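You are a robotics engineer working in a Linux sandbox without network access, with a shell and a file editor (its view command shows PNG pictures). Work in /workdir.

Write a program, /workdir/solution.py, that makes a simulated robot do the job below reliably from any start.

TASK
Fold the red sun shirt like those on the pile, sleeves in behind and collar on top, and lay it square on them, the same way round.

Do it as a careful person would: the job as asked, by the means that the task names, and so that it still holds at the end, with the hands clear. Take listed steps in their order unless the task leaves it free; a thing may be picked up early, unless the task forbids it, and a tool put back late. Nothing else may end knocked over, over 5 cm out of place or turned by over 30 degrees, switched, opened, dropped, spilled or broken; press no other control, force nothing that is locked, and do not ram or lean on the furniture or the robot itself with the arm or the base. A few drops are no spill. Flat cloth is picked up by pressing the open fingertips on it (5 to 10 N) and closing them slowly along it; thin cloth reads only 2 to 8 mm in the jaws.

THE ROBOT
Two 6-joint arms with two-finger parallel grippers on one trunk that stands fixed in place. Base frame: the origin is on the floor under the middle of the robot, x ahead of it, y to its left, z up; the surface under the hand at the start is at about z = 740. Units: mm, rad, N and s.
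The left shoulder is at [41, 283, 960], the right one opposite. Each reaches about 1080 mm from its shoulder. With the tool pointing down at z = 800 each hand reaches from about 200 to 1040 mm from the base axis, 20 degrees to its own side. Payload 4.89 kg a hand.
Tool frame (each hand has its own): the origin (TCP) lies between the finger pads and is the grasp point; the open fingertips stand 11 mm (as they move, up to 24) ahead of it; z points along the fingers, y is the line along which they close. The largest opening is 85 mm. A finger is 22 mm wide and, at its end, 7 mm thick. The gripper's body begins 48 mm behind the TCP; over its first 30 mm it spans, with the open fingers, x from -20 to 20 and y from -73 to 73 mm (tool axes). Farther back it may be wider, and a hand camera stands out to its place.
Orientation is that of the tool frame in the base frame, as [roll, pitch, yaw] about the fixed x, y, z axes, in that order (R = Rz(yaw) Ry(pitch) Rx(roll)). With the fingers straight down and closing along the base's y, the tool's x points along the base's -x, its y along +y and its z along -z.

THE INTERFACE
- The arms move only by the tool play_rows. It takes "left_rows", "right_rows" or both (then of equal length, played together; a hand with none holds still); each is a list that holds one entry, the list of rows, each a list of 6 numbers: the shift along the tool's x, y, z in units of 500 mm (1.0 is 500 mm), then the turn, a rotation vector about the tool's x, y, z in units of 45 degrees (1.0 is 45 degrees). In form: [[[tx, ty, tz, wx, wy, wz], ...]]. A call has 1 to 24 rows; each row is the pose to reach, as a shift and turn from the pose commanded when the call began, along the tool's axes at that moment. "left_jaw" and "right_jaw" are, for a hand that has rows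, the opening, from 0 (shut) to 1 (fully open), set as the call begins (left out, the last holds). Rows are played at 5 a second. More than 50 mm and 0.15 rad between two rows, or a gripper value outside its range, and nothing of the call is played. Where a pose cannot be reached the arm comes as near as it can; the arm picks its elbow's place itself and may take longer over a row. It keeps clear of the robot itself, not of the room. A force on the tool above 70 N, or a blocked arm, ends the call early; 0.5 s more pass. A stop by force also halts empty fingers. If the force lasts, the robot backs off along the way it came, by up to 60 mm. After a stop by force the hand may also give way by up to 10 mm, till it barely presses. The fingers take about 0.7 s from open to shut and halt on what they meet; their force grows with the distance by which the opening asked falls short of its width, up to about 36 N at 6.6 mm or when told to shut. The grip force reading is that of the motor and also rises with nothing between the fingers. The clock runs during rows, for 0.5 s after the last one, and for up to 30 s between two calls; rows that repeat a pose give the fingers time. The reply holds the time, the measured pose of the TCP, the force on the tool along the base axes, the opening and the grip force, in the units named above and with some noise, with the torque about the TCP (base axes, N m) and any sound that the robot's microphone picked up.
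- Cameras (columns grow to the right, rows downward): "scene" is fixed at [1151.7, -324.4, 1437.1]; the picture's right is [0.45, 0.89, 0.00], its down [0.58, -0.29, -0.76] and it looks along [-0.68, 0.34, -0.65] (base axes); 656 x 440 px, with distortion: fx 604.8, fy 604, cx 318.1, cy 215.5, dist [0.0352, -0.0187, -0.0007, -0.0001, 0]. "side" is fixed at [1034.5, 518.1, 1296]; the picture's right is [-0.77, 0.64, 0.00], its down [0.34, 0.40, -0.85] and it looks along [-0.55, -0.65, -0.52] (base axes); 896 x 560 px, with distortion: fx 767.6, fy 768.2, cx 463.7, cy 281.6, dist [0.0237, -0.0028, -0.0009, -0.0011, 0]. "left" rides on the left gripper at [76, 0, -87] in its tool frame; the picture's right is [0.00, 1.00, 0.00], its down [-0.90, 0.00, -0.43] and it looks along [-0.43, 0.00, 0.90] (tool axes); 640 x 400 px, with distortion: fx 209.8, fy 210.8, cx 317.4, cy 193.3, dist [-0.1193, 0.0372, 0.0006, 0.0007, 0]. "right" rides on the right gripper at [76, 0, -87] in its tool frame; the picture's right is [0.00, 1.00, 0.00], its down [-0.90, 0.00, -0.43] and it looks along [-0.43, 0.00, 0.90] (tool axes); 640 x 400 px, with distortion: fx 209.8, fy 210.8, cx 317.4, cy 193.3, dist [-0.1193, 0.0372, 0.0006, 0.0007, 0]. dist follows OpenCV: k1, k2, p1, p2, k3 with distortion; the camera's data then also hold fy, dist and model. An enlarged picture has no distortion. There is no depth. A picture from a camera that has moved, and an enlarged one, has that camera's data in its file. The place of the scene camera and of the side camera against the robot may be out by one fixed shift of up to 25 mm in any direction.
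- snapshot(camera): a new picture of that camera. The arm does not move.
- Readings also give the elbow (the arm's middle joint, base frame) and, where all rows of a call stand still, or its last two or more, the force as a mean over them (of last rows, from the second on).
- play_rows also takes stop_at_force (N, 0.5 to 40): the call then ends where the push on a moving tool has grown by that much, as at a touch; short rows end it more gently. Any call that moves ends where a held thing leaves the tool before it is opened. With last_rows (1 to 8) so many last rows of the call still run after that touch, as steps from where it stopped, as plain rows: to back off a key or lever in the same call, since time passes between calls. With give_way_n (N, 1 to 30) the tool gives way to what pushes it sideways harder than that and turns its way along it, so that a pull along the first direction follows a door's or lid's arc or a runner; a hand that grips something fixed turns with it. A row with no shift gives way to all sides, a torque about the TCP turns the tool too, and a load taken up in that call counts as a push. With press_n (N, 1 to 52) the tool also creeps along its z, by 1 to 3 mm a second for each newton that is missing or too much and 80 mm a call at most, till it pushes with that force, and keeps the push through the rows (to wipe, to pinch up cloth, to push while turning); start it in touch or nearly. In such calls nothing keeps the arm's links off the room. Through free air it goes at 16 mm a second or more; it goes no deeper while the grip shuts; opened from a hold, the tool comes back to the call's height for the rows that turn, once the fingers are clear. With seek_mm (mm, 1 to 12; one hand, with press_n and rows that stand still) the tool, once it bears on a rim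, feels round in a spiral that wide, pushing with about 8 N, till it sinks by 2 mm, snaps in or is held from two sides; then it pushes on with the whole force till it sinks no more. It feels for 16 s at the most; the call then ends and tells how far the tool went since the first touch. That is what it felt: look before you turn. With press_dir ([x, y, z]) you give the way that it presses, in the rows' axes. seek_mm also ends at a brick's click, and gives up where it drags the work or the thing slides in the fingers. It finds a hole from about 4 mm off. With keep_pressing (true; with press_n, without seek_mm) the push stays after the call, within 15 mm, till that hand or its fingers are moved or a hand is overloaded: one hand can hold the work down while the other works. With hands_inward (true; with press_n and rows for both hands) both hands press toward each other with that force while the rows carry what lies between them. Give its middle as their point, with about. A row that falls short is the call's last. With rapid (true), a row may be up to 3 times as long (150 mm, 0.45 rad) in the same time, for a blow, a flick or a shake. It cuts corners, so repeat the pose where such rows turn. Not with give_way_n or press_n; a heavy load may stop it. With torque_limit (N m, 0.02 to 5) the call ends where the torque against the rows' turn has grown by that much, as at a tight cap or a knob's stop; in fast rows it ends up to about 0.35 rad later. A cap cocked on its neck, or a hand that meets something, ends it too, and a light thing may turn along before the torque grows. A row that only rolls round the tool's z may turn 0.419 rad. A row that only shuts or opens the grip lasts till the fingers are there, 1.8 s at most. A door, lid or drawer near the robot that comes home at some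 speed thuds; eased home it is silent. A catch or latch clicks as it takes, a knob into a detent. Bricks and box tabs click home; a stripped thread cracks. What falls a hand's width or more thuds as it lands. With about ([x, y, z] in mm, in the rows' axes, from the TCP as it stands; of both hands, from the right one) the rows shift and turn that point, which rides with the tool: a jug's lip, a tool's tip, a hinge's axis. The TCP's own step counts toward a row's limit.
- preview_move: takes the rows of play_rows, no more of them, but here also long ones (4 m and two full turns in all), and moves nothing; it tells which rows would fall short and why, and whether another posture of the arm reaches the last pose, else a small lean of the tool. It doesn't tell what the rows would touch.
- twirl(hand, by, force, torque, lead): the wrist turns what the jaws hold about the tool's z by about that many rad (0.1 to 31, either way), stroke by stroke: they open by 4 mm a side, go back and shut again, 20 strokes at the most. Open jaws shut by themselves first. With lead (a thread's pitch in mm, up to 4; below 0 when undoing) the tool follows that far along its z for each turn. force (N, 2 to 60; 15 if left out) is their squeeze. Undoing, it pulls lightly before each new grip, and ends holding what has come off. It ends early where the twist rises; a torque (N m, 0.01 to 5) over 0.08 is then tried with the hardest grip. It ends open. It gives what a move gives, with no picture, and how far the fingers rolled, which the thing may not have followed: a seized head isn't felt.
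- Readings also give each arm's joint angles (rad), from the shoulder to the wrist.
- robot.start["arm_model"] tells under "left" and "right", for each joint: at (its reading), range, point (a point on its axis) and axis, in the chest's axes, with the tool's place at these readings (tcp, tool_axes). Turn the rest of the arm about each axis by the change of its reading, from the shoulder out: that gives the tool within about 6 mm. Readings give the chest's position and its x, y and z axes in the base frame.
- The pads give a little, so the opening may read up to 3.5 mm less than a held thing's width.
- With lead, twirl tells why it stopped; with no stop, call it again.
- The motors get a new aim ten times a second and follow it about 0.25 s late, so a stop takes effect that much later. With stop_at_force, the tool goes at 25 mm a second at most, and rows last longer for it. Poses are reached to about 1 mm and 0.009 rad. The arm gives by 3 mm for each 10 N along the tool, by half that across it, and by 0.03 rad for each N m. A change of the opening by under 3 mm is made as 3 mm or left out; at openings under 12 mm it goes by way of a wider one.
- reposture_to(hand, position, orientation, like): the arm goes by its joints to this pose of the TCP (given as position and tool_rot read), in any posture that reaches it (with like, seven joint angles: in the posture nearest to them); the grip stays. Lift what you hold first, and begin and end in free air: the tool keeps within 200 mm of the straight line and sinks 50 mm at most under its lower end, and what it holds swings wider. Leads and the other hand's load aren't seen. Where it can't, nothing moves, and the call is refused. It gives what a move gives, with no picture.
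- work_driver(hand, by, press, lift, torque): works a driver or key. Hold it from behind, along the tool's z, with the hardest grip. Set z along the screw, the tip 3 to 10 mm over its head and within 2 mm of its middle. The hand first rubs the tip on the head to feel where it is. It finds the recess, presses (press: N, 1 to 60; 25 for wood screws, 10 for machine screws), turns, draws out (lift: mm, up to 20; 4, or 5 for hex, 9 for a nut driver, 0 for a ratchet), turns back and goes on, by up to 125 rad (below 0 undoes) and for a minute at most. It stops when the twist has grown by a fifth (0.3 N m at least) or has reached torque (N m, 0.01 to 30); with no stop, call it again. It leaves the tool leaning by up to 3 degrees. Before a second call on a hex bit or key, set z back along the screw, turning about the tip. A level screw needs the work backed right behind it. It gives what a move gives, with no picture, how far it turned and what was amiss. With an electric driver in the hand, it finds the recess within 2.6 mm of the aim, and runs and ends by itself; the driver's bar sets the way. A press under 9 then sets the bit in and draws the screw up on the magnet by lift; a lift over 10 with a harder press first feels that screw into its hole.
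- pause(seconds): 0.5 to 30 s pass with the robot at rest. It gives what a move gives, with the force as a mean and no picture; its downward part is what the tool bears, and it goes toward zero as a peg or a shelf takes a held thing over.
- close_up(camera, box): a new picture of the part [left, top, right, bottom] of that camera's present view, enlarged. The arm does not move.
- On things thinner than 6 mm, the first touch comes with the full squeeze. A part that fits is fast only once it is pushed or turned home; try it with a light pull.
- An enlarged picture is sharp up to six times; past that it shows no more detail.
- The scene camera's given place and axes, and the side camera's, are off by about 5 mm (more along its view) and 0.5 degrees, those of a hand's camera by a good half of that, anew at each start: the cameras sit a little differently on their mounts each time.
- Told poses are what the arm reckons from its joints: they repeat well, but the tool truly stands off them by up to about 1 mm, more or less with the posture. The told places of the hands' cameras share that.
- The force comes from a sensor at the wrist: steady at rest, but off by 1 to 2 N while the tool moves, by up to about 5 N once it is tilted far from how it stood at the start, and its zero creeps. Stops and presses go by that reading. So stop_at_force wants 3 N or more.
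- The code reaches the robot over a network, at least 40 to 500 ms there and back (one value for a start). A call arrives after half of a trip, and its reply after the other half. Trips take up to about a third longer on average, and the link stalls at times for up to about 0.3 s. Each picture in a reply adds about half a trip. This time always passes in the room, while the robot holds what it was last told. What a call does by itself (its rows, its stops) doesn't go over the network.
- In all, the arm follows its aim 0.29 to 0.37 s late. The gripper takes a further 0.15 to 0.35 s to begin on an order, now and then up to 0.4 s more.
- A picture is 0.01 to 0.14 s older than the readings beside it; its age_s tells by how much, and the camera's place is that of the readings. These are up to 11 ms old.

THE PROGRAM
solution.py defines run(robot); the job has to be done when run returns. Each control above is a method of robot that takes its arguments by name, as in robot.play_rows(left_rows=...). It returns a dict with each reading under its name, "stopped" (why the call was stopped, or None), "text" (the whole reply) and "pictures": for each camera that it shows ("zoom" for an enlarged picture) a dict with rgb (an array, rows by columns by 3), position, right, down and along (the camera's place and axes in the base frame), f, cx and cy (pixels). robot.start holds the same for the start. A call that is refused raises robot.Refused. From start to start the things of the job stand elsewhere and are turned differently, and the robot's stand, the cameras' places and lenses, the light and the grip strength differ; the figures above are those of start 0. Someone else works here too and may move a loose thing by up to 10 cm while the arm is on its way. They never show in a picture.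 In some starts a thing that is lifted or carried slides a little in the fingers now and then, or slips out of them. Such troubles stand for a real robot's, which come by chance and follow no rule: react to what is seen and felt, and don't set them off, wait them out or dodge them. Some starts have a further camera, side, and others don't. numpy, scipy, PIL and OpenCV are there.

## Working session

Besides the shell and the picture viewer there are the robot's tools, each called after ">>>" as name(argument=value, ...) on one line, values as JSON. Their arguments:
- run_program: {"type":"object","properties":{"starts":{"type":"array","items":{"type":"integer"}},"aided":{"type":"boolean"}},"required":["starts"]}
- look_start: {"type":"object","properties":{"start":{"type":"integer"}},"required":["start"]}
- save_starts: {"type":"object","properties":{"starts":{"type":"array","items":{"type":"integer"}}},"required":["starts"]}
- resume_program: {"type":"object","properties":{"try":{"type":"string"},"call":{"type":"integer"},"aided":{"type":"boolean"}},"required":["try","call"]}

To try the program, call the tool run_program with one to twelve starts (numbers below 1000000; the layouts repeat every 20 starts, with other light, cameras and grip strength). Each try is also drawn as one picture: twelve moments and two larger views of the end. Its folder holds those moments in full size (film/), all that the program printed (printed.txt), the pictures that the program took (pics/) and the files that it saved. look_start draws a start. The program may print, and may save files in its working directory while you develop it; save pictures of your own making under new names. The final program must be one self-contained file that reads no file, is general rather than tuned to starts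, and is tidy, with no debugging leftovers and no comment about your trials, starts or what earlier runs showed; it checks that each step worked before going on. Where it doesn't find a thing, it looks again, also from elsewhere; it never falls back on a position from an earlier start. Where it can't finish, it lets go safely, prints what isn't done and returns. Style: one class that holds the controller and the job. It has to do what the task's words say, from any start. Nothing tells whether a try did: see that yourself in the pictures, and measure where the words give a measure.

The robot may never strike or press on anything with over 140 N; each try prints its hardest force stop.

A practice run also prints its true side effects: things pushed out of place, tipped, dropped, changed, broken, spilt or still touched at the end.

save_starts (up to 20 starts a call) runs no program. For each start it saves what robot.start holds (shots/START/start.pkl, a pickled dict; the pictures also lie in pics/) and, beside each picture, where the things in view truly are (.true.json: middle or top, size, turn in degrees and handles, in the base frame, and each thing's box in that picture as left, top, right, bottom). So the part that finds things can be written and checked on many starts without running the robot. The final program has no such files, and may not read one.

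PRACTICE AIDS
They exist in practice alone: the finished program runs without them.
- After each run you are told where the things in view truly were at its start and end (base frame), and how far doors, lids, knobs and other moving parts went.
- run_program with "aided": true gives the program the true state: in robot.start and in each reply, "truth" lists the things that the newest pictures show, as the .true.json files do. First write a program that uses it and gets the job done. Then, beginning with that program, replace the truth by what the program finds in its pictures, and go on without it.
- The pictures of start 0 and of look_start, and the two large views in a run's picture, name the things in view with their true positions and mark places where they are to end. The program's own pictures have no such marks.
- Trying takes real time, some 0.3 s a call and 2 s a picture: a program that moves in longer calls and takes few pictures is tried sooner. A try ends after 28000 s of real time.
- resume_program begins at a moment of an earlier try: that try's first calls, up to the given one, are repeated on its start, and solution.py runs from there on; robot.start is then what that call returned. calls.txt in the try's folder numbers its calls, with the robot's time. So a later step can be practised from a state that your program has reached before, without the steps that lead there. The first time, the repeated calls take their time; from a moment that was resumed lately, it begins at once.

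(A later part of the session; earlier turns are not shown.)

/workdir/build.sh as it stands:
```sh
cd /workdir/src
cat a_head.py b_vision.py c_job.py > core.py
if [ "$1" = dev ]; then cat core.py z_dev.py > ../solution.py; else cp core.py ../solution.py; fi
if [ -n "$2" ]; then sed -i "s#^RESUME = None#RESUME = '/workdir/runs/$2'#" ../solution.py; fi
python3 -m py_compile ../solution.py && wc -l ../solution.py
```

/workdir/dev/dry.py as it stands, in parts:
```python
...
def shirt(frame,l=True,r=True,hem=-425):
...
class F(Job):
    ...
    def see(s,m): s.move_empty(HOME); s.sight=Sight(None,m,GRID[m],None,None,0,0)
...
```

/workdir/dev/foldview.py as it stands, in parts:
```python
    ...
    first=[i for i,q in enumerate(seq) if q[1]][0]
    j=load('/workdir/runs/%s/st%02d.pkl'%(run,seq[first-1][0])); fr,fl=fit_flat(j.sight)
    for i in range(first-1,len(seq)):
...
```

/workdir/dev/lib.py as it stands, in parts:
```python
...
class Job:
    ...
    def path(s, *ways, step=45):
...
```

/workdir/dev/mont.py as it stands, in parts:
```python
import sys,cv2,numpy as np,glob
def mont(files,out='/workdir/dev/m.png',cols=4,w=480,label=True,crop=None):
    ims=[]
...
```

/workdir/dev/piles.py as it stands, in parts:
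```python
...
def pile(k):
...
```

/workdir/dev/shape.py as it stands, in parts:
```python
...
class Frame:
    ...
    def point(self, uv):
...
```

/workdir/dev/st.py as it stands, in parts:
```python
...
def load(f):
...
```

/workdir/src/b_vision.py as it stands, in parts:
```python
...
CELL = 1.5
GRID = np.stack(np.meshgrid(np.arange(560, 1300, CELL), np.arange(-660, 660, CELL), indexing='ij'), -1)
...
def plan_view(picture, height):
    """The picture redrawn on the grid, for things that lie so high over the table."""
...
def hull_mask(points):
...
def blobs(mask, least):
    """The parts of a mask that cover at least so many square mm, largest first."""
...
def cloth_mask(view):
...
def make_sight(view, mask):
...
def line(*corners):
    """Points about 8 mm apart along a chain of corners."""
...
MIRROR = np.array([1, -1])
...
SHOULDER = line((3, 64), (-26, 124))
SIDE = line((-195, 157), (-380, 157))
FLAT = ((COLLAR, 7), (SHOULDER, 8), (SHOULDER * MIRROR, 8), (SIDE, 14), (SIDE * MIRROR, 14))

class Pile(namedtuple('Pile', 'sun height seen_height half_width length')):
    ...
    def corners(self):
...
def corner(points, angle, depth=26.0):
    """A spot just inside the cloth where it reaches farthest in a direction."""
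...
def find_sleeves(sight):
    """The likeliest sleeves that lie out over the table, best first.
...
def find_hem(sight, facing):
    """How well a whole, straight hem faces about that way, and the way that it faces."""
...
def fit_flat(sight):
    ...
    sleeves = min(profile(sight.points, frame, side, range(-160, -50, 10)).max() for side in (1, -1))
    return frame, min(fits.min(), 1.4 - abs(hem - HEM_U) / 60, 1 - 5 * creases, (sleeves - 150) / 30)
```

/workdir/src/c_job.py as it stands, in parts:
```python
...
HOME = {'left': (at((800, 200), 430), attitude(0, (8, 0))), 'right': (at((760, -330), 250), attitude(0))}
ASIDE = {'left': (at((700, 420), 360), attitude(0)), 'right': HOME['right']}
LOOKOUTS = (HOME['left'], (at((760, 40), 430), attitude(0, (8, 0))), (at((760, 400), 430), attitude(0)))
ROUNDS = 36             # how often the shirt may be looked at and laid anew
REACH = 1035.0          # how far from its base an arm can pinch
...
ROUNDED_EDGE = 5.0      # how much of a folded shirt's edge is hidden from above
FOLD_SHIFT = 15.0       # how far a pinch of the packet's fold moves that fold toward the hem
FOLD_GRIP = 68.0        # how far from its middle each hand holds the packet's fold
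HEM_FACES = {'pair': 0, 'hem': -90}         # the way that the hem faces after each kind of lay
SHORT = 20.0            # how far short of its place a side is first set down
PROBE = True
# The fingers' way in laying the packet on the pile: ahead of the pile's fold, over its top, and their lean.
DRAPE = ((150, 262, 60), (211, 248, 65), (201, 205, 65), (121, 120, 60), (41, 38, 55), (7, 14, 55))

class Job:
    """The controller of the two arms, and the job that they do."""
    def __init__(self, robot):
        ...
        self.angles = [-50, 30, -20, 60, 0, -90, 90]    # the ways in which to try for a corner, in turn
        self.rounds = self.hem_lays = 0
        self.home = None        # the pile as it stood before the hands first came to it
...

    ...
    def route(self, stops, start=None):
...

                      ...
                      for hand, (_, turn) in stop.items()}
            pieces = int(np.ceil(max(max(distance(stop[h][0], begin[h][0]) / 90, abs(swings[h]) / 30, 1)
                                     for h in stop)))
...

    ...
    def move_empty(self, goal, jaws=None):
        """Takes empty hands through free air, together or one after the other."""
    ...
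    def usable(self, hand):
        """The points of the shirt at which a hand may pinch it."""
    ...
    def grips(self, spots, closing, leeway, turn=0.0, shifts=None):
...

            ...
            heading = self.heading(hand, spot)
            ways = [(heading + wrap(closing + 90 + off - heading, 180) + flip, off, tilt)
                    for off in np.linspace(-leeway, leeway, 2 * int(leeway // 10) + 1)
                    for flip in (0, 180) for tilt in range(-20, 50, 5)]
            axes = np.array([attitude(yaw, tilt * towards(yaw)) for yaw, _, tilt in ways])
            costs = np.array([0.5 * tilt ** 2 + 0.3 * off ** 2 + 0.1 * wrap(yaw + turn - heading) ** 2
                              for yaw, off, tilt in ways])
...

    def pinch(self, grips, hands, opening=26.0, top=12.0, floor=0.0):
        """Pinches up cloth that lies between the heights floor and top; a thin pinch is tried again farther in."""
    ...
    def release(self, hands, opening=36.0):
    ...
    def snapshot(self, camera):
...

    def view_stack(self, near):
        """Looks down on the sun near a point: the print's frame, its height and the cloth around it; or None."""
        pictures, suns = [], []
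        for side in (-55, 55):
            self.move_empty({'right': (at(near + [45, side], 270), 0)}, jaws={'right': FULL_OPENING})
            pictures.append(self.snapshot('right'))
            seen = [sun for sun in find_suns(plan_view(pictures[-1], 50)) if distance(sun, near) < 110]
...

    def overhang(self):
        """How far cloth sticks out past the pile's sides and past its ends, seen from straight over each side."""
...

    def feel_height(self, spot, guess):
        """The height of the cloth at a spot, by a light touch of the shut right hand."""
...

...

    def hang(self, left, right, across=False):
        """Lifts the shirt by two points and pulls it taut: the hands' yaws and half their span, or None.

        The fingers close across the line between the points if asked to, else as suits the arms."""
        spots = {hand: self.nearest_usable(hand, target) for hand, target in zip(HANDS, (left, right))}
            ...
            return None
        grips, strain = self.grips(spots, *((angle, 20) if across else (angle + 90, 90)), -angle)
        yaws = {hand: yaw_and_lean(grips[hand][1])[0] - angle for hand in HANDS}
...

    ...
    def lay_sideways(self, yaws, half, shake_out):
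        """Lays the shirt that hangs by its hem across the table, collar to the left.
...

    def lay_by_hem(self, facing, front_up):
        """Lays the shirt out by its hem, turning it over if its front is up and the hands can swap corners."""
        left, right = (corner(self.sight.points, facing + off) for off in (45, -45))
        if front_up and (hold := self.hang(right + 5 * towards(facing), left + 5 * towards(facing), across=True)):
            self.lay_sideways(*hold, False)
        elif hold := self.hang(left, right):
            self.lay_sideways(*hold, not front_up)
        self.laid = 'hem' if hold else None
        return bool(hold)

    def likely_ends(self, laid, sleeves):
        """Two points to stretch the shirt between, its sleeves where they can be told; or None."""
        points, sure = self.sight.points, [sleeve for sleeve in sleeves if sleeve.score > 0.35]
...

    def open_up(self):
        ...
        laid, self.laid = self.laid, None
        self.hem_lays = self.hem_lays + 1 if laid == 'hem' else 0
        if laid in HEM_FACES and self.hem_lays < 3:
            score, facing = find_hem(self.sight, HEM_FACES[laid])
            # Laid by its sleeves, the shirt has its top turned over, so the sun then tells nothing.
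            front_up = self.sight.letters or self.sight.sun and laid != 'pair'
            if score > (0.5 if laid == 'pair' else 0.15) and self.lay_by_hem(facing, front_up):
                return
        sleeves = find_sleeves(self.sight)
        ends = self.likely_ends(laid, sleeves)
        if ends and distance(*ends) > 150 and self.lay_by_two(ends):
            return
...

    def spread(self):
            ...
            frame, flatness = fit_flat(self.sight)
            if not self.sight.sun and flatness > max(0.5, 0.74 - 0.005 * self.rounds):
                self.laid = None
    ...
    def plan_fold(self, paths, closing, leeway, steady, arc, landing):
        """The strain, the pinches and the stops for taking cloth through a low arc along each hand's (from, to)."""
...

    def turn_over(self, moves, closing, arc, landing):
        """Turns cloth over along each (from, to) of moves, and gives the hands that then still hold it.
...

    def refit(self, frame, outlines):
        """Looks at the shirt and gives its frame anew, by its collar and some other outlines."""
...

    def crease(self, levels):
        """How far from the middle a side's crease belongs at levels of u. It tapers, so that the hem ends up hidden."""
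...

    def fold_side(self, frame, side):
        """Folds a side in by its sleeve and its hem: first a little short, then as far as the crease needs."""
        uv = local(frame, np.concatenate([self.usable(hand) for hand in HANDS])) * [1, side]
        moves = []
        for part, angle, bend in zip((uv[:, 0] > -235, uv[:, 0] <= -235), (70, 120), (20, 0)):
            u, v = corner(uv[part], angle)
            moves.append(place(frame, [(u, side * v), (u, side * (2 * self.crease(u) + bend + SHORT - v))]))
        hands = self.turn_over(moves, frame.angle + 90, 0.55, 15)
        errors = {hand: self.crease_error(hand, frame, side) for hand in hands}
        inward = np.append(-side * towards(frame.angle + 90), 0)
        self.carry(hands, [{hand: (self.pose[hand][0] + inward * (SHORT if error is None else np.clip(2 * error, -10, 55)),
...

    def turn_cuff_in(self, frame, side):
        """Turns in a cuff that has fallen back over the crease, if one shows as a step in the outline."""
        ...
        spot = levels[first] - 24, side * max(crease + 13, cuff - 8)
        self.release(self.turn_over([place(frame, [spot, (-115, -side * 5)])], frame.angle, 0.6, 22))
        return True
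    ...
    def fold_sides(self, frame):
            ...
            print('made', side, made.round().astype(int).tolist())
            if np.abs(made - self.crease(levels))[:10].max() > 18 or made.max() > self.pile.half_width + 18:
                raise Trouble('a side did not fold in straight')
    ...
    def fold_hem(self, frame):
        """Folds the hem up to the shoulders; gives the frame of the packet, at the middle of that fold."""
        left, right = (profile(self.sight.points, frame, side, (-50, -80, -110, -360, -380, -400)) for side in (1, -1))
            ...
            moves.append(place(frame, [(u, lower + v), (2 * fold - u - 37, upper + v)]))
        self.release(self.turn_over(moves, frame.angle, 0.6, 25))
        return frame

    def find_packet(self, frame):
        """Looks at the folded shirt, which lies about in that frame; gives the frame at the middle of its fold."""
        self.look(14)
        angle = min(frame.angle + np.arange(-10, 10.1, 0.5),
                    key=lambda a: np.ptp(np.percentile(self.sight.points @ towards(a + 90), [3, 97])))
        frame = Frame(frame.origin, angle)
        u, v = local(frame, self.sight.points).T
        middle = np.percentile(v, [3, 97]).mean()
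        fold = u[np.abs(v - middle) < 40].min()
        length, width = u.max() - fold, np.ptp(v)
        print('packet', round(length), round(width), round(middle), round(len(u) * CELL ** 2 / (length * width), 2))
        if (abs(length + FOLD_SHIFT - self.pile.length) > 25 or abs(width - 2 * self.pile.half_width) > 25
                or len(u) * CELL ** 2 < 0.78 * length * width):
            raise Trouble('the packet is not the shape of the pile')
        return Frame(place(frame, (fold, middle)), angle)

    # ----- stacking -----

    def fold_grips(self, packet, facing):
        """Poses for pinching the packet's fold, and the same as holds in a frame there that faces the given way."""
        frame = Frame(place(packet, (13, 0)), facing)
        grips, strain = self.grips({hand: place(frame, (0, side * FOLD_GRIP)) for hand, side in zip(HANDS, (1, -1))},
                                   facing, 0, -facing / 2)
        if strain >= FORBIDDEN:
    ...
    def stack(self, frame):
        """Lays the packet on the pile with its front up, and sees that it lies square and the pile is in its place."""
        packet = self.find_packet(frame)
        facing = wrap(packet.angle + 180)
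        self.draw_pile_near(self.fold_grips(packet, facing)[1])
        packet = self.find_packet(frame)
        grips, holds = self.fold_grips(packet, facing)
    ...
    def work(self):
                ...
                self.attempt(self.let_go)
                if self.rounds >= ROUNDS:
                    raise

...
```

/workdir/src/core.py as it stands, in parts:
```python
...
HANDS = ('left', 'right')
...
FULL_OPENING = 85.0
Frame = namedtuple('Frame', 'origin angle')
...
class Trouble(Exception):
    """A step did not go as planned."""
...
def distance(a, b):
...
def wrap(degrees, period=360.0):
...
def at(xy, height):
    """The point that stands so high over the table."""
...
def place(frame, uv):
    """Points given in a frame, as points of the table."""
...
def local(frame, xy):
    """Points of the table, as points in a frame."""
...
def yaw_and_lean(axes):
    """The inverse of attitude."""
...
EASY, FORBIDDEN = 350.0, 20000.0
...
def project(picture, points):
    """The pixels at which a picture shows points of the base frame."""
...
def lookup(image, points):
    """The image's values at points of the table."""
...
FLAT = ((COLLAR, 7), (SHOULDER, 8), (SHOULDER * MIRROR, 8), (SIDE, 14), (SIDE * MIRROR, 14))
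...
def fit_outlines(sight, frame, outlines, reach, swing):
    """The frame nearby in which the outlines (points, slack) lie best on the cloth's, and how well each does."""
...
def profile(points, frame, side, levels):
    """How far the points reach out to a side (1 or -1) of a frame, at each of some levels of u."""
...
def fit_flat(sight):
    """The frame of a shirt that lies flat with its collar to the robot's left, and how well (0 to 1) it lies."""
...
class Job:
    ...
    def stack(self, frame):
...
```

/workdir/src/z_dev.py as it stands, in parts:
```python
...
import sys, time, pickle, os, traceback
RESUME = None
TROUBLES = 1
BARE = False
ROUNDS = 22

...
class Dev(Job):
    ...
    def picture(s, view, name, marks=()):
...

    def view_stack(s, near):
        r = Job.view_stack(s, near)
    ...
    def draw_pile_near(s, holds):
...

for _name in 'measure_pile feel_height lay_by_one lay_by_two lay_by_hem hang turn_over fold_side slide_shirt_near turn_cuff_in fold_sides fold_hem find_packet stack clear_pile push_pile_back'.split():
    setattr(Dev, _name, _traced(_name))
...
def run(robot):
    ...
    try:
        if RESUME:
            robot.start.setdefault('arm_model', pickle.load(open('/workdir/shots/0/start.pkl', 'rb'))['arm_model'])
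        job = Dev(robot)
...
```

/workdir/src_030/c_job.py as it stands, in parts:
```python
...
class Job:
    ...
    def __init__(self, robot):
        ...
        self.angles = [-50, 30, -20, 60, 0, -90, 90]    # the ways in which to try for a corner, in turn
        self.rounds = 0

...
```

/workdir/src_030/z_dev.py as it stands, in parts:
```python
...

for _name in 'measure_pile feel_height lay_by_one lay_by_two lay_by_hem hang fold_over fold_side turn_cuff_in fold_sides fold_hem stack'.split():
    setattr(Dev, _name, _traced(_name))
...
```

```bash
cd /workdir/dev; cat > fl.py <<'E'
import sys; sys.path.insert(0,'/workdir/dev')
from st import *
from mont import mont
ims=[]
for a in sys.argv[1:]:
    run,ns=a.split(':')
    for n in ns.split(','):
        j=load('/workdir/runs/%s/st%02d.pkl'%(run,int(n))); sight=j.sight
        top = sight.points[sight.points[:, 1] > sight.points[:, 1].max() - 50]
        fr, fits = fit_outlines(sight, Frame(np.array([top[:, 0].mean(), top[:, 1].max() - 20]), 90), FLAT, 45, 21)
        u, v = local(fr, sight.points).T
        hem = u[np.abs(v) < 100].min(initial=0)
        creases = lookup(sight.seams, place(fr, np.stack(np.mgrid[-220:-45:3, -75:76:3], -1))).max(0).mean()
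        sl = [profile(sight.points, fr, side, range(-160, -50, 10)).max() for side in (1, -1)]
        print(run,n,'%.2f'%fit_flat(sight)[1],fits.round(2),round(hem),round(creases,3),np.round(sl))
        d=j.d; s=1.45
        uu,vv=np.meshgrid(np.arange(40,-450,-s),np.arange(290,-270,-s),indexing='ij'); xy=place(fr,np.stack([uu,vv],-1))
        px=project(d['z'],np.concatenate([xy,np.full(xy.shape[:2]+(1,),740+d['height'])],-1)).astype('f4')
        im=np.ascontiguousarray(cv2.remap(d['z']['rgb'],px[...,0],px[...,1],cv2.INTER_CUBIC)[...,::-1])
        for pts,_ in FLAT:
            for p in pts: cv2.circle(im,(int((290-p[1])/s),int((40-p[0])/s)),1,(0,255,0),-1)
        cv2.putText(im,run+' '+n+' %.2f'%fit_flat(sight)[1],(3,14),0,.5,(0,255,255),1); ims.append(im)
mont(ims,cols=5,w=ims[0].shape[1])
E
python3 fl.py 035_start5:5,6,7,19 035_start10:4,5,6,8,19 035_start13:5,25,26 035_start19:4 035_start7:4 034_start7:5
```

```text
035_start5 5 0.69 [0.69 0.76 0.9  0.96 0.94] -412 0.016 [229. 208.]
035_start5 6 0.63 [0.63 0.76 0.93 0.89 0.97] -415 0.014 [197. 197.]
035_start5 7 0.78 [0.8  0.78 0.95 0.98 0.98] -413 0.014 [201. 213.]
035_start5 19 0.95 [0.95 0.98 0.95 0.99 0.98] -421 0.01 [241. 209.]
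035_start10 4 0.72 [0.72 0.97 0.96 0.99 0.98] -420 0.001 [198. 181.]
035_start10 5 0.44 [0.44 0.58 0.94 0.98 0.98] -391 0.002 [190. 172.]
035_start10 6 0.68 [0.79 0.86 0.99 0.92 0.87] -406 0.016 [170. 192.]
035_start10 8 0.96 [0.98 0.96 0.99 0.98 0.98] -424 0.001 [202. 202.]
035_start10 19 0.78 [0.89 0.78 0.95 0.97 0.93] -428 0.001 [229. 247.]
035_start13 5 0.86 [0.86 0.88 0.95 0.92 0.95] -420 0.001 [237. 238.]
035_start13 25 0.63 [0.92 0.94 0.79 0.63 1.  ] -420 0.001 [246. 231.]
035_start13 26 0.76 [0.92 0.97 0.76 0.76 0.98] -427 0.001 [202. 238.]
035_start19 4 0.75 [0.91 0.78 0.91 0.75 0.99] -424 0.008 [246. 250.]
035_start7 4 0.85 [0.89 0.85 0.86 0.85 0.99] -425 0.004 [243. 210.]
034_start7 5 0.75 [0.75 0.79 0.98 0.96 0.93] -414 0.011 [179. 206.]
```

View /workdir/dev/m.png

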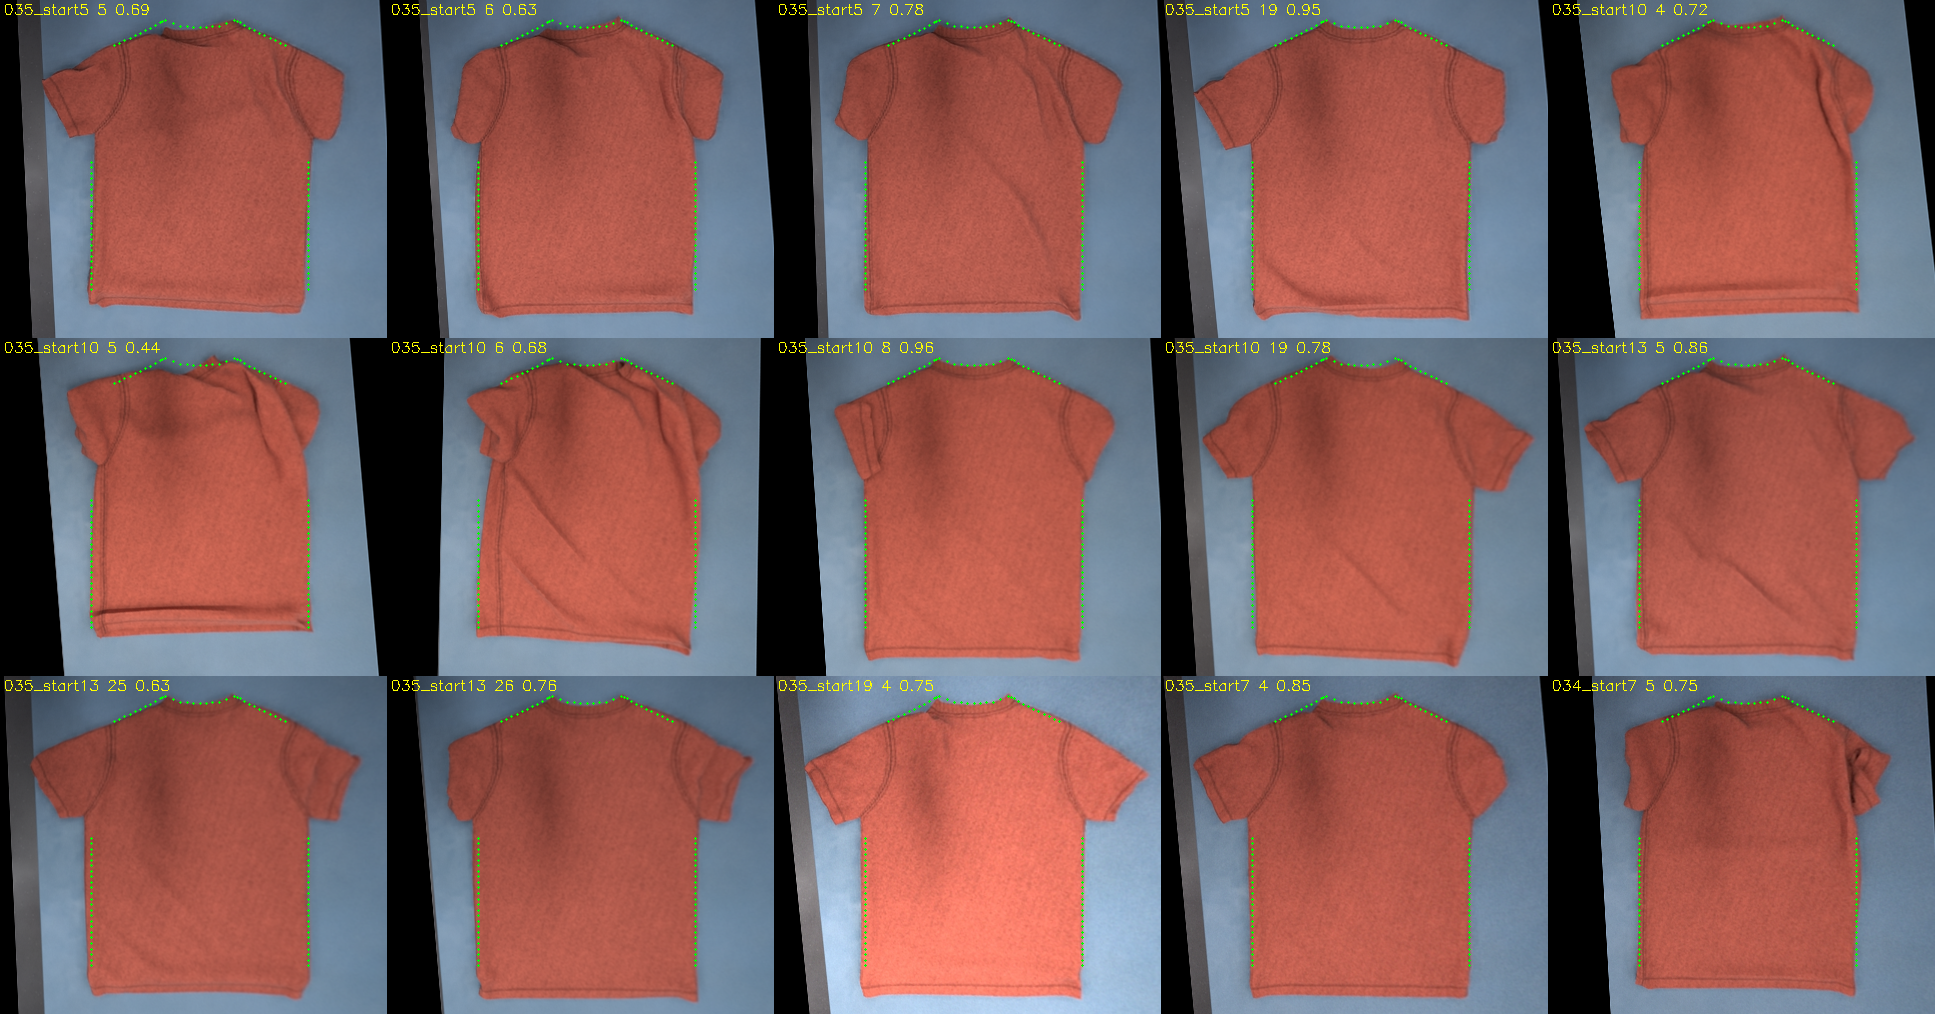

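```bash
cd /workdir; cp -r src src_035; cat dev/dry.py; python3 - <<'E'
import pickle,numpy as np
s=pickle.load(open('/workdir/shots/0/start.pkl','rb'))
print(np.degrees(s['arm_model']['right']['range']).round(), np.degrees(s['arm_model']['right']['at']).round())
E
```

```text
import sys; sys.path.insert(0,'/workdir/src')
from core import *
from piles import pile
import pickle,json,time
def poly(frame,pts):
    m=np.zeros(GRID.shape[:2],np.uint8); cv2.fillPoly(m,[cells(place(frame,pts))[:,::-1].astype(np.int32)],1); return m>0
def shirt(frame,l=True,r=True,hem=-425):
    half=lambda out:[(13,53),(3,64),(-31,135),(-115,248),(-185,193),(-165,158),(hem,158)] if out else [(13,53),(3,64),(-11,94),(hem,94)]
    return poly(frame,[(0,0)]+half(l)+[(u,-v) for u,v in half(r)[::-1]])
def mk(c): return Pile(Frame(place(c,(-42,0)),c.angle),42,42,94.5,229)
class F(Job):
    def __init__(s,k):
        class R: start=pickle.load(open('/workdir/shots/0/start.pkl','rb'))
        Job.__init__(s,R); s.near_edge,s.left_edge=627,575; s.worst=0; s.rows=0; s.pose=dict(HOME)
        s.pile=mk(pile(k)); s.reply=dict(s.reply); s.log=[]
    def play(s,rows,jaws=None,**how):
        if how.get('stop_at_force')==3: rows=[r for r in rows if distance(r['left'][0],r['right'][0])<s.taut] or [s.pose]
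        for h in rows[-1]: s.pose[h]=rows[-1][h]; s.reply[h+'_width']=3
        s.rows+=len(rows); s.log.append(rows); return True
    def travel(s,*ways,anyhow=False,**k):
        w=[s.route(x)[1] for x in ways[:1]]
        if w[0]>=FORBIDDEN:
            w=[s.route(x)[1]<FORBIDDEN for x in ways]; print('  alt',sys._getframe(2).f_code.co_name,sys._getframe(2).f_lineno,w.index(True) if any(w) else 'NONE',end='')
        Job.travel(s,*ways,anyhow=True,**k)
    def see(s,m): s.move_empty(HOME); s.sight=Sight(None,m,GRID[m],None,None,0,0)
    def view_stack(s,near):
        for side in (-55,55): s.move_empty({'right':(at(near+[45,side],270),0)})
        print(' minx %.0f'%s.pile.corners[:,0].min(),end='')
        return Stack(Frame(near,s.pile.sun.angle),42+30*s.covered,None)
    def overhang(s):
        for side in (1,-1):
            s.move_empty({'right':(at(place(s.pile.fold,(95,side*102)),270),s.pile.fold.angle)}); print(' lean',yaw_and_lean(s.pose['right'][1])[1].round(),end='')
        return 0,0
    def crease_error(s,*a): return 10
    def pinch(s,g,hands,*a,**k):
        if V: print('\n   pinch',sys._getframe(2).f_code.co_name,[(h[0],np.round(g[h][0][:2]).tolist(),round(yaw_and_lean(g[h][1])[0]),round(np.hypot(*yaw_and_lean(g[h][1])[1]))) for h in hands],sys._getframe(1).f_locals.get('steady'),end='')
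        Job.pinch(s,g,hands,*a,**k)
    def grips(s,*a,**k):
        g,st=Job.grips(s,*a,**k)
        if V>1: print('\n   grips',sys._getframe(1).f_code.co_name,[(h[0],np.round(g[h][0][:2]).tolist(),round(yaw_and_lean(g[h][1])[0]),round(np.hypot(*yaw_and_lean(g[h][1])[1]))) for h in a[0]],round(st),end='')
        return g,st
    def by_fold(s,*a):
        g,st=Job.by_fold(s,*a)
        if V>1: print('\n   by_fold',a[2:],[(h[0],round(yaw_and_lean(g[h][1])[0]),np.round(yaw_and_lean(g[h][1])[1]).tolist()) for h in g],round(st),end='')
        return g,st
V=0
if __name__=='__main__':
  V=sys.argv.count('-v')
  for k in [int(a) for a in sys.argv[1:] if a!='-v']:
   try:
    j=F(k); t=time.time(); print(k,'left',round(j.pile_left()),end=' ')
    lane=max(70,j.pile_left()+280)+25
    j.see(shirt(Frame(np.array([650,lane]),180),hem=-350)); j.taut=300; print(j.lay_by_hem(0,False),end='')
    fr=Frame(np.array([875,j.held[0][1]+420]),85)
    j.see(shirt(fr)); print(j.lay_by_hem(-95,True),end='')
    j.see(shirt(fr)); j.fold_side(fr,1); fr=j.slide_shirt_near(fr)
    j.see(shirt(fr,l=False)); j.fold_side(fr,-1)
    j.see(shirt(fr,False,False)); j.look=lambda h:j.see(shirt(fr,False,False,-201))
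    j.stack(j.fold_hem(fr)); j.attempt(j.clear_pile); j.move_empty(ASIDE); print(' rows',j.rows,'cpu %.0f'%(time.time()-t))
   except Trouble as e: print(' TROUBLE',e)
[[-170.  170.]
 [ -95.  112.]
 [   0.    0.]
 [   2.  164.]
 [ -66.  273.]
 [-170.  170.]
 [-175.  175.]] [  1.  21.   0.  82. 103.  90.   1.]
```

```bash
cd /workdir; python3 - <<'E'
import re
p='src/c_job.py'; s=open(p).read()
def rep(a,b,n=1):
    global s
    assert s.count(a)==n,(a,s.count(a))
    s=s.replace(a,b)
def between(a,b,new):
    global s
    i=s.index(a); j=s.index(b,i); s=s[:i]+new+s[j:]
rep("ROUNDS = 36  ","ROUNDS = 60  ")
rep("FOLD_SHIFT = 15.0","FOLD_SHIFT = 27.0")
rep("""SHORT = 20.0            # how far short of its place a side is first set down
PROBE = True
""","")
rep("ASIDE = {'left': (at((700, 420), 360)","ASIDE = {'left': (at((660, 500), 360)")
rep("((150, 262, 60), (211, 248, 65), (201, 205, 65), (121, 120, 60), (41, 38, 55), (7, 14, 55))",
    "((142, 255, 60), (203, 238, 65), (193, 195, 65), (117, 114, 60), (43, 36, 55), (12, 14, 55))")
rep("self.rounds = self.hem_lays = 0","self.rounds = 0")
rep("abs(swings[h]) / 30, 1)","abs(swings[h]) / 19, 1)")
rep("""            ways = [(heading + wrap(closing + 90 + off - heading, 180) + flip, off, tilt)
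                    for off in np.linspace(-leeway, leeway, 2 * int(leeway // 10) + 1)
                    for flip in (0, 180) for tilt in range(-20, 50, 5)]""",
"""            ways = [(heading + wrap(closing + square + off - heading), off, tilt)
                    for off in np.linspace(-leeway, leeway, 2 * int(leeway // 10) + 1)
                    for square in (90, -90) for tilt in range(-20, 50, 5)]""")
rep("0.1 * wrap(yaw + turn - heading) ** 2","0.1 * (yaw + turn - heading) ** 2")
# views of the pile
rep('''    def view_stack(self, near):
        """Looks down on the sun near a point: the print's frame, its height and the cloth around it; or None."""
        pictures, suns = [], []
        for side in (-55, 55):
            self.move_empty({'right': (at(near + [45, side], 270), 0)}, jaws={'right': FULL_OPENING})
''','''    def view_stack(self, near):
        """Looks down on the sun near a point: the print's frame, its height and the cloth around it; or None."""
        over, pictures, suns = Frame(near, self.pile.sun.angle if self.pile else 0), [], []
        for side in (-55, 55):
            self.move_empty({'right': (at(place(over, (45, side)), 270), over.angle)}, jaws={'right': FULL_OPENING})
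''')
between("    def overhang(self):","    def feel_height",'''    def view_cloth(self, over, near, height):
        """Looks from the right hand, held over a frame, at the cloth that lies so high near a point."""
        self.move_empty({'left': ASIDE['left'], 'right': (at(over.origin, 270), over.angle)},
                        jaws={'right': FULL_OPENING})
        view = plan_view(self.snapshot('right'), height)
        parts = [part for part in blobs(cloth_mask(view), 10000) if distance(GRID[part].mean(0), near) < 130]
        if not parts:
            raise Trouble('the folded shirt was lost from sight')
        return view, parts[0]

    def overhang(self):
        """How far cloth sticks out past the pile's sides and past its ends, seen from straight over each side."""
        fold, sides, ends = self.pile.fold, [], []
        for side in (1, -1):
            over = Frame(place(fold, (95, side * (self.pile.half_width + 8))), fold.angle)
            u, v = local(fold, GRID[self.view_cloth(over, self.pile.corners.mean(0), self.pile.seen_height + 12)[1]]).T
            sides.append((side * v).max() - self.pile.half_width)
            ends += [-u[side * v > 0].min(), u[side * v > 0].max() - self.pile.length + ROUNDED_EDGE]
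        print('overhang', np.round(sides), np.round(ends))
        return max(sides), max(ends)

''')
rep('''    def hang(self, left, right, across=False):
        """Lifts the shirt by two points and pulls it taut: the hands' yaws and half their span, or None.

        The fingers close across the line between the points if asked to, else as suits the arms."""''',
'''    def hang(self, left, right, turn=0.0):
        """Lifts the shirt by two points and pulls it taut: the hands' yaws and half their span, or None.

        The holds are chosen so that the hands can turn on by so much."""''')
rep("self.grips(spots, *((angle, 20) if across else (angle + 90, 90)), -angle)","self.grips(spots, angle + 90, 90, turn - angle)")
between("    def lay_by_hem(","    def likely_ends",'''    def lay_by_hem(self, facing, front_up):
        """Lays the shirt out by its hem; tells whether the hands could reach.

        A shirt that lies across the table is taken with the hands swapped, and so is turned over."""
        left, right = (corner(self.sight.points, facing + off) for off in (45, -45))
        hold = self.hang(right, left, -100) if abs(facing) > 65 else self.hang(left, right)
        if hold:
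            self.lay_sideways(*hold, not front_up)
            self.laid = 'hem'
        return bool(hold)

''')
between("        self.hem_lays = self.hem_lays + 1","        sleeves = find_sleeves(self.sight)",'''        # Laid by its sleeves, the shirt has its top turned over, so the sun then tells nothing.
        front_up = self.sight.letters or self.sight.sun and laid != 'pair'
        if laid == 'pair' or laid == 'hem' and front_up:
            score, facing = find_hem(self.sight, 0 if laid == 'pair' else -90)
            if score > 0.5 and self.lay_by_hem(facing, front_up):
                return
''')
rep("HEM_FACES = {'pair': 0, 'hem': -90}         # the way that the hem faces after each kind of lay\n","")
rep("flatness > max(0.5, 0.74 - 0.005 * self.rounds)","flatness > 0.74 - 0.003 * self.rounds")
between("    def turn_over(","    def refit(",'''    def turn_over(self, moves, closing, arc, landing, opening=26.0, steady=False):
        """Turns cloth over along each (from, to) of moves; if steady, the hands keep their lean where they can."""
        for leeway, keep in ((10, True), (20, True)) * steady + ((10, False), (30, False), (50, False)):
            strain, grips, stops = min((self.plan_fold(dict(zip(hands, moves)), closing, leeway, keep, arc, landing)
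                                        for hands in (HANDS, HANDS[::-1])), key=lambda plan: plan[0])
            if strain < FORBIDDEN:
                hands = list(stops[0])
                self.pinch(grips, hands, opening, landing)
                self.carry(hands, stops, step=25)
                self.release(hands)
                return
        raise Trouble('a fold is out of reach')

''')
between("    def crease(self, levels):","    def turn_cuff_in",'''    def fold_side(self, frame, side):
        """Folds a side in by its sleeve and its hem. The crease tapers, so that the hem ends up hidden."""
        uv = local(frame, np.concatenate([self.usable(hand) for hand in HANDS])) * [1, side]
        moves = []
        for part, angle, slack in zip((uv[:, 0] > -235, uv[:, 0] <= -235), (70, 120), (14, -18)):
            u, v = corner(uv[part], angle)
            moves.append(place(frame, [(u, side * v), (u, side * (2 * self.pile.half_width + slack - v))]))
        self.turn_over(moves, frame.angle + 90, 0.55, 15)

''')
rep("self.release(self.turn_over([place(frame, [spot, (-115, -side * 5)])], frame.angle, 0.6, 22))",
    "self.turn_over([place(frame, [spot, (-115, -side * 5)])], frame.angle, 0.6, 22)")
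rep("if np.abs(made - self.crease(levels))[:10].max() > 18 or made.max() > self.pile.half_width + 18:",
    "if made[:8].min() < self.pile.half_width - 22 or made.max() > self.pile.half_width + 16:")
rep('''"""Folds the hem up to the shoulders; gives the frame of the packet, at the middle of that fold."""''',
    '''"""Folds the hem up to the collar; gives about where the packet lies, as a frame at the middle of that fold."""''')
rep('''        self.release(self.turn_over(moves, frame.angle, 0.6, 25))
        return frame
''','''        self.turn_over(moves, frame.angle, 0.6, 25, opening=36, steady=True)
        return Frame(place(frame, (fold, upper)), frame.angle)
''')
between("    def find_packet(","    # ----- stacking",'''    def find_packet(self, frame):
        """Finds the folded shirt near a frame at the middle of its fold, and gives that frame anew.

        The hand looks just as it does at the pile, so that an error in its camera's place cancels out."""
        over = Frame(place(frame, (45, 0)), frame.angle - 180)
        height = 12 + self.pile.seen_height - self.pile.height
        self.sight = make_sight(*self.view_cloth(over, place(frame, (100, 0)), height))
        points, levels = self.sight.points, np.arange(25, 160, 10)
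        for _ in range(3):
            u, v = local(frame, points).T
            middle = np.percentile(v, [3, 97]).mean()
            frame = Frame(place(frame, (u[np.abs(v - middle) < 40].min(), middle)), frame.angle)
            left, right = (profile(points, frame, side, levels) for side in (1, -1))
            slope, middle = np.polyfit(levels, (left - right) / 2, 1)
            frame = Frame(place(frame, (0, middle)), frame.angle + np.degrees(np.arctan(slope)))
        length, width = np.ptp(local(frame, points), axis=0)
        print('packet', round(length), round(width), frame.origin.round(), round(frame.angle, 1), round(len(u) * CELL ** 2 / (length * width), 2))
        if (abs(length + FOLD_SHIFT - self.pile.length) > 40 or abs(width - 2 * self.pile.half_width) > 25
                or len(points) * CELL ** 2 < 0.75 * length * width):
            raise Trouble('the packet is not the shape of the pile')
        return frame

''')
rep('''        packet = self.find_packet(frame)
        grips, holds = self.fold_grips(packet, facing)
''','''        packet = self.find_packet(packet)
        facing = wrap(packet.angle + 180)
        grips, holds = self.fold_grips(packet, facing)
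''')
rep('''        facing = wrap(packet.angle + 180)
        self.draw_pile_near(self.fold_grips(packet, facing)[1])
''','''        self.draw_pile_near(self.fold_grips(packet, wrap(packet.angle + 180))[1])
''')
rep("                if self.rounds >= ROUNDS:\n","                if self.rounds >= ROUNDS - 12 * self.covered:\n")
open(p,'w').write(s)
p='src/b_vision.py'; s=open(p).read()
rep("SIDE = line((-195, 157), (-380, 157))","SIDE = line((-195, 160), (-380, 160))")
rep("(SIDE, 14), (SIDE * MIRROR, 14))","(SIDE, 16), (SIDE * MIRROR, 16))")
rep("return frame, min(fits.min(), 1.4","return frame, min(fits[0] - 0.08, fits.min(), 1.4")
open(p,'w').write(s)
p='src/z_dev.py'; s=open(p).read()
rep("RESUME = None\n","RESUME = None\nHEM_FACES = {'pair': 0, 'hem': -90}\n")
rep("    def view_stack(s, near):",'''    def find_packet(s, frame):
        try:
            return Job.find_packet(s, frame)
        finally:
            s.picture(s.sight.view, 'packet')

    def view_stack(s, near):''')
rep("fold_hem find_packet stack","fold_hem stack")
open(p,'w').write(s)
p='dev/dry.py'; s=open(p).read()
between("    def overhang(s):","    def pinch(s",'''    def view_cloth(s,over,near,height):
        s.move_empty({'left':ASIDE['left'],'right':(at(over.origin,270),over.angle)}); print(' lean',yaw_and_lean(s.pose['right'][1])[1].round(),end='')
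        m=hull_mask(s.pile.corners) if distance(near,s.pile.sun.origin)<100 else s.packet
        return np.zeros(GRID.shape[:2]+(3,),'f4')+1,m
''')
rep("j.look=lambda h:j.see(shirt(fr,False,False,-201))","j.packet=shirt(fr,False,False,-191)")
rep("sys._getframe(1).f_locals.get('steady')","sys._getframe(1).f_locals.get('keep')")
open(p,'w').write(s)
E
bash build.sh; cd dev; python3 fl.py 035_start5:5,7,19 035_start10:4,6,8,19 035_start13:5,25,26 035_start19:4 035_start7:4 034_start7:5;  python3 dry.py -v 18 19 2>&1 | cut -c1-400
```

```text
1261 ../solution.py
035_start5 5 0.64 [0.72 0.78 0.89 0.92 0.87] -413 0.016 [224. 211.]
035_start5 7 0.72 [0.8  0.78 0.95 0.98 0.95] -413 0.014 [201. 213.]
035_start5 19 0.87 [0.95 0.98 0.95 0.99 0.92] -421 0.01 [241. 209.]
035_start10 4 0.64 [0.72 0.97 0.96 0.97 0.94] -420 0.001 [198. 181.]
035_start10 6 0.68 [0.79 0.86 0.99 0.9  0.91] -406 0.016 [170. 192.]
035_start10 8 0.90 [0.98 0.96 0.99 1.   0.93] -424 0.001 [202. 202.]
035_start10 19 0.78 [0.89 0.78 0.95 0.92 0.99] -428 0.001 [229. 247.]
035_start13 5 0.76 [0.84 0.91 0.97 0.98 0.99] -420 0.001 [239. 237.]
035_start13 25 0.79 [0.92 0.94 0.79 0.84 0.96] -420 0.001 [246. 231.]
035_start13 26 0.76 [0.84 0.97 0.8  0.95 1.  ] -428 0.001 [201. 239.]
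035_start19 4 0.78 [0.91 0.78 0.91 0.92 0.98] -424 0.008 [246. 250.]
035_start7 4 0.81 [0.89 0.85 0.86 0.97 0.97] -425 0.004 [243. 210.]
034_start7 5 0.67 [0.75 0.79 0.98 1.   0.95] -414 0.011 [179. 206.]
18 left -210 
   pinch lay_by_hem [('l', [996.0, 243.0], 0, 15), ('r', [997.0, -51.0], 10, 30)] NoneTrue
   pinch lay_by_hem [('l', [692.0, -57.0], 105, 0), ('r', [987.0, -75.0], 75, 40)] NoneTrue
   pinch fold_side [('l', [646.0, 251.0], -85, 0), ('r', [692.0, -58.0], 75, 0)] False
   pinch fold_side [('l', [969.0, 218.0], -80, 20), ('r', [883.0, -69.0], 80, 5)] False
   pinch fold_hem [('r', [683.0, -69.0], 10, 40), ('l', [796.0, -70.0], -10, 0)] True lean [11. 10.]packet 204 189 [736. 151.] 90.0 0.97
 minx 700 minx 653 lean [11. 10.]packet 204 189 [736. 152.] 90.0 0.97

   pinch <module> [('l', [796.0, 164.0], 0, 20), ('r', [675.0, 164.0], 0, 15)] None minx 653offset [0. 0.] 0.0
 lean [0. 0.] lean [0. 0.]overhang [1. 0.] [1. 6. 1. 5.]
 minx 700 lean [ 1. -0.] lean [ 0. -0.]overhang [1. 1.] [-0.  6. -0.  6.]
 minx 700
   pinch attempt [('r', [799.0, -322.0], -8, 0)] None minx 700 rows 777 cpu 4
19 left -107 
   pinch lay_by_hem [('l', [994.0, 345.0], -2, 10), ('r', [986.0, 48.0], 8, 40)] None  alt lay_sideways 929 1True
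   pinch lay_by_hem [('l', [692.0, -32.0], 105, 0), ('r', [988.0, -51.0], 65, 35)] None  alt lay_sideways 929 2True
   pinch fold_side [('l', [646.0, 277.0], -85, 0), ('r', [692.0, -32.0], 75, 0)] False
   pinch fold_side [('l', [969.0, 242.0], -80, 20), ('r', [883.0, -44.0], 80, 5)] False
   pinch fold_hem [('r', [683.0, -44.0], 10, 40), ('l', [793.0, -45.0], -10, 5)] True lean [14. 14.]packet 204 189 [736. 177.] 90.0 0.97
 minx 745 minx 695 lean [14. 14.]packet 204 189 [736. 177.] 90.0 0.97

   pinch <module> [('l', [796.0, 190.0], 0, 20), ('r', [675.0, 190.0], 0, 15)] None minx 695offset [0. 0.] 0.0
 lean [9. 3.] lean [1. 0.]overhang [1. 1.] [1. 6. 1. 6.]
 minx 745 lean [16. -0.] lean [ 2. -0.]overhang [1. 0.] [1. 6. 1. 6.]
 minx 745
   pinch attempt [('r', [857.0, -226.0], -22, 0)] None minx 745 rows 773 cpu 9
```

```bash
cd /workdir; python3 - <<'E'
p='src/c_job.py'; s=open(p).read()
def rep(a,b,n=1):
    global s
    assert s.count(a)==n,(a,s.count(a))
    s=s.replace(a,b)
rep('''    def lay_by_hem(self, facing, front_up):
        """Lays the shirt out by its hem; tells whether the hands could reach.

        A shirt that lies across the table is taken with the hands swapped, and so is turned over."""
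''','''    def lay_by_hem(self, facing, front_up, swap):
        """Lays the shirt out by its hem, turning it over if the hands swap corners; tells whether they could reach."""
''')
rep("if abs(facing) > 65 else","if swap else")
rep("self.lay_by_hem(facing, front_up):","self.lay_by_hem(facing, front_up, laid == 'hem'):")
open(p,'w').write(s)
p='dev/dry.py'; s=open(p).read()
rep("lay_by_hem(0,False)","lay_by_hem(0,False,False)"); rep("lay_by_hem(-95,True)","lay_by_hem(-95,True,True)")
open(p,'w').write(s)
p='src/z_dev.py'; s=open(p).read()
rep("    try:\n        if RESUME:","    RESUME = globals()['RESUME'] if robot.start['time'] > 1 else None\n    try:\n        if RESUME:")
rep("TROUBLES = 1","TROUBLES = 9"); rep("ROUNDS = 22","ROUNDS = 14")
open(p,'w').write(s)
E
bash build.sh; cd dev; for g in "0 1 2 3 4" "5 6 7 8 9" "10 11 12 13 14" "15 16 17"; do (python3 dry.py $g 2>&1 | tr '\n' ' ' | sed 's/\([0-9]* left -\)/\n\1/g' | sed -E 's/(lean \[[^]]*\]|overhang \[[^]]*\] \[[^]]*\]|packet [^m]*|offset \[[^]]*\] 0.0|minx [0-9]*)//g; s/  */ /g'; echo) & done; wait; nproc
```

```text
1259 ../solution.py

15 left -167 TrueTrue rows 699 cpu 11 
16 left -178 TrueTrue rows 777 cpu 12 
17 left -140 TrueTrue rows 770 cpu 12 

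0 left -228 TrueTrue rows 706 cpu 11 
1 left -207 TrueTrue rows 701 cpu 11 
2 left -169 TrueTrue rows 778 cpu 13 
3 left -155 TrueTrue rows 693 cpu 8 
4 left -231 TrueTrue rows 707 cpu 8 

5 left -172 TrueTrue rows 767 cpu 11 
6 left -191 TrueTrue rows 702 cpu 11 
7 left -219 TrueTrue rows 774 cpu 11 
8 left -119 alt lay_sideways 929 1True alt lay_sideways 929 1True rows 716 cpu 18 
9 left -131 TrueTrue rows 697 cpu 6 

10 left -163 TrueTrue rows 775 cpu 12 
11 left -175 TrueTrue rows 709 cpu 11 
12 left -127 True alt lay_sideways 929 1True rows 768 cpu 16 
13 left -111 alt lay_sideways 929 1True alt lay_sideways 929 2True rows 709 cpu 16 
14 left -130 TrueTrue rows 698 cpu 6 
2
```

```bash
cd /workdir
bash build.sh dev 035_start18/st11.pkl; grep -n "^152\|^151\|^153" runs/035_start18/calls.txt
```

```text
1437 ../solution.py
151:151 356.1 s snapshot
152:152 356.5 s close_up
153:153 359.8 s play_rows
```

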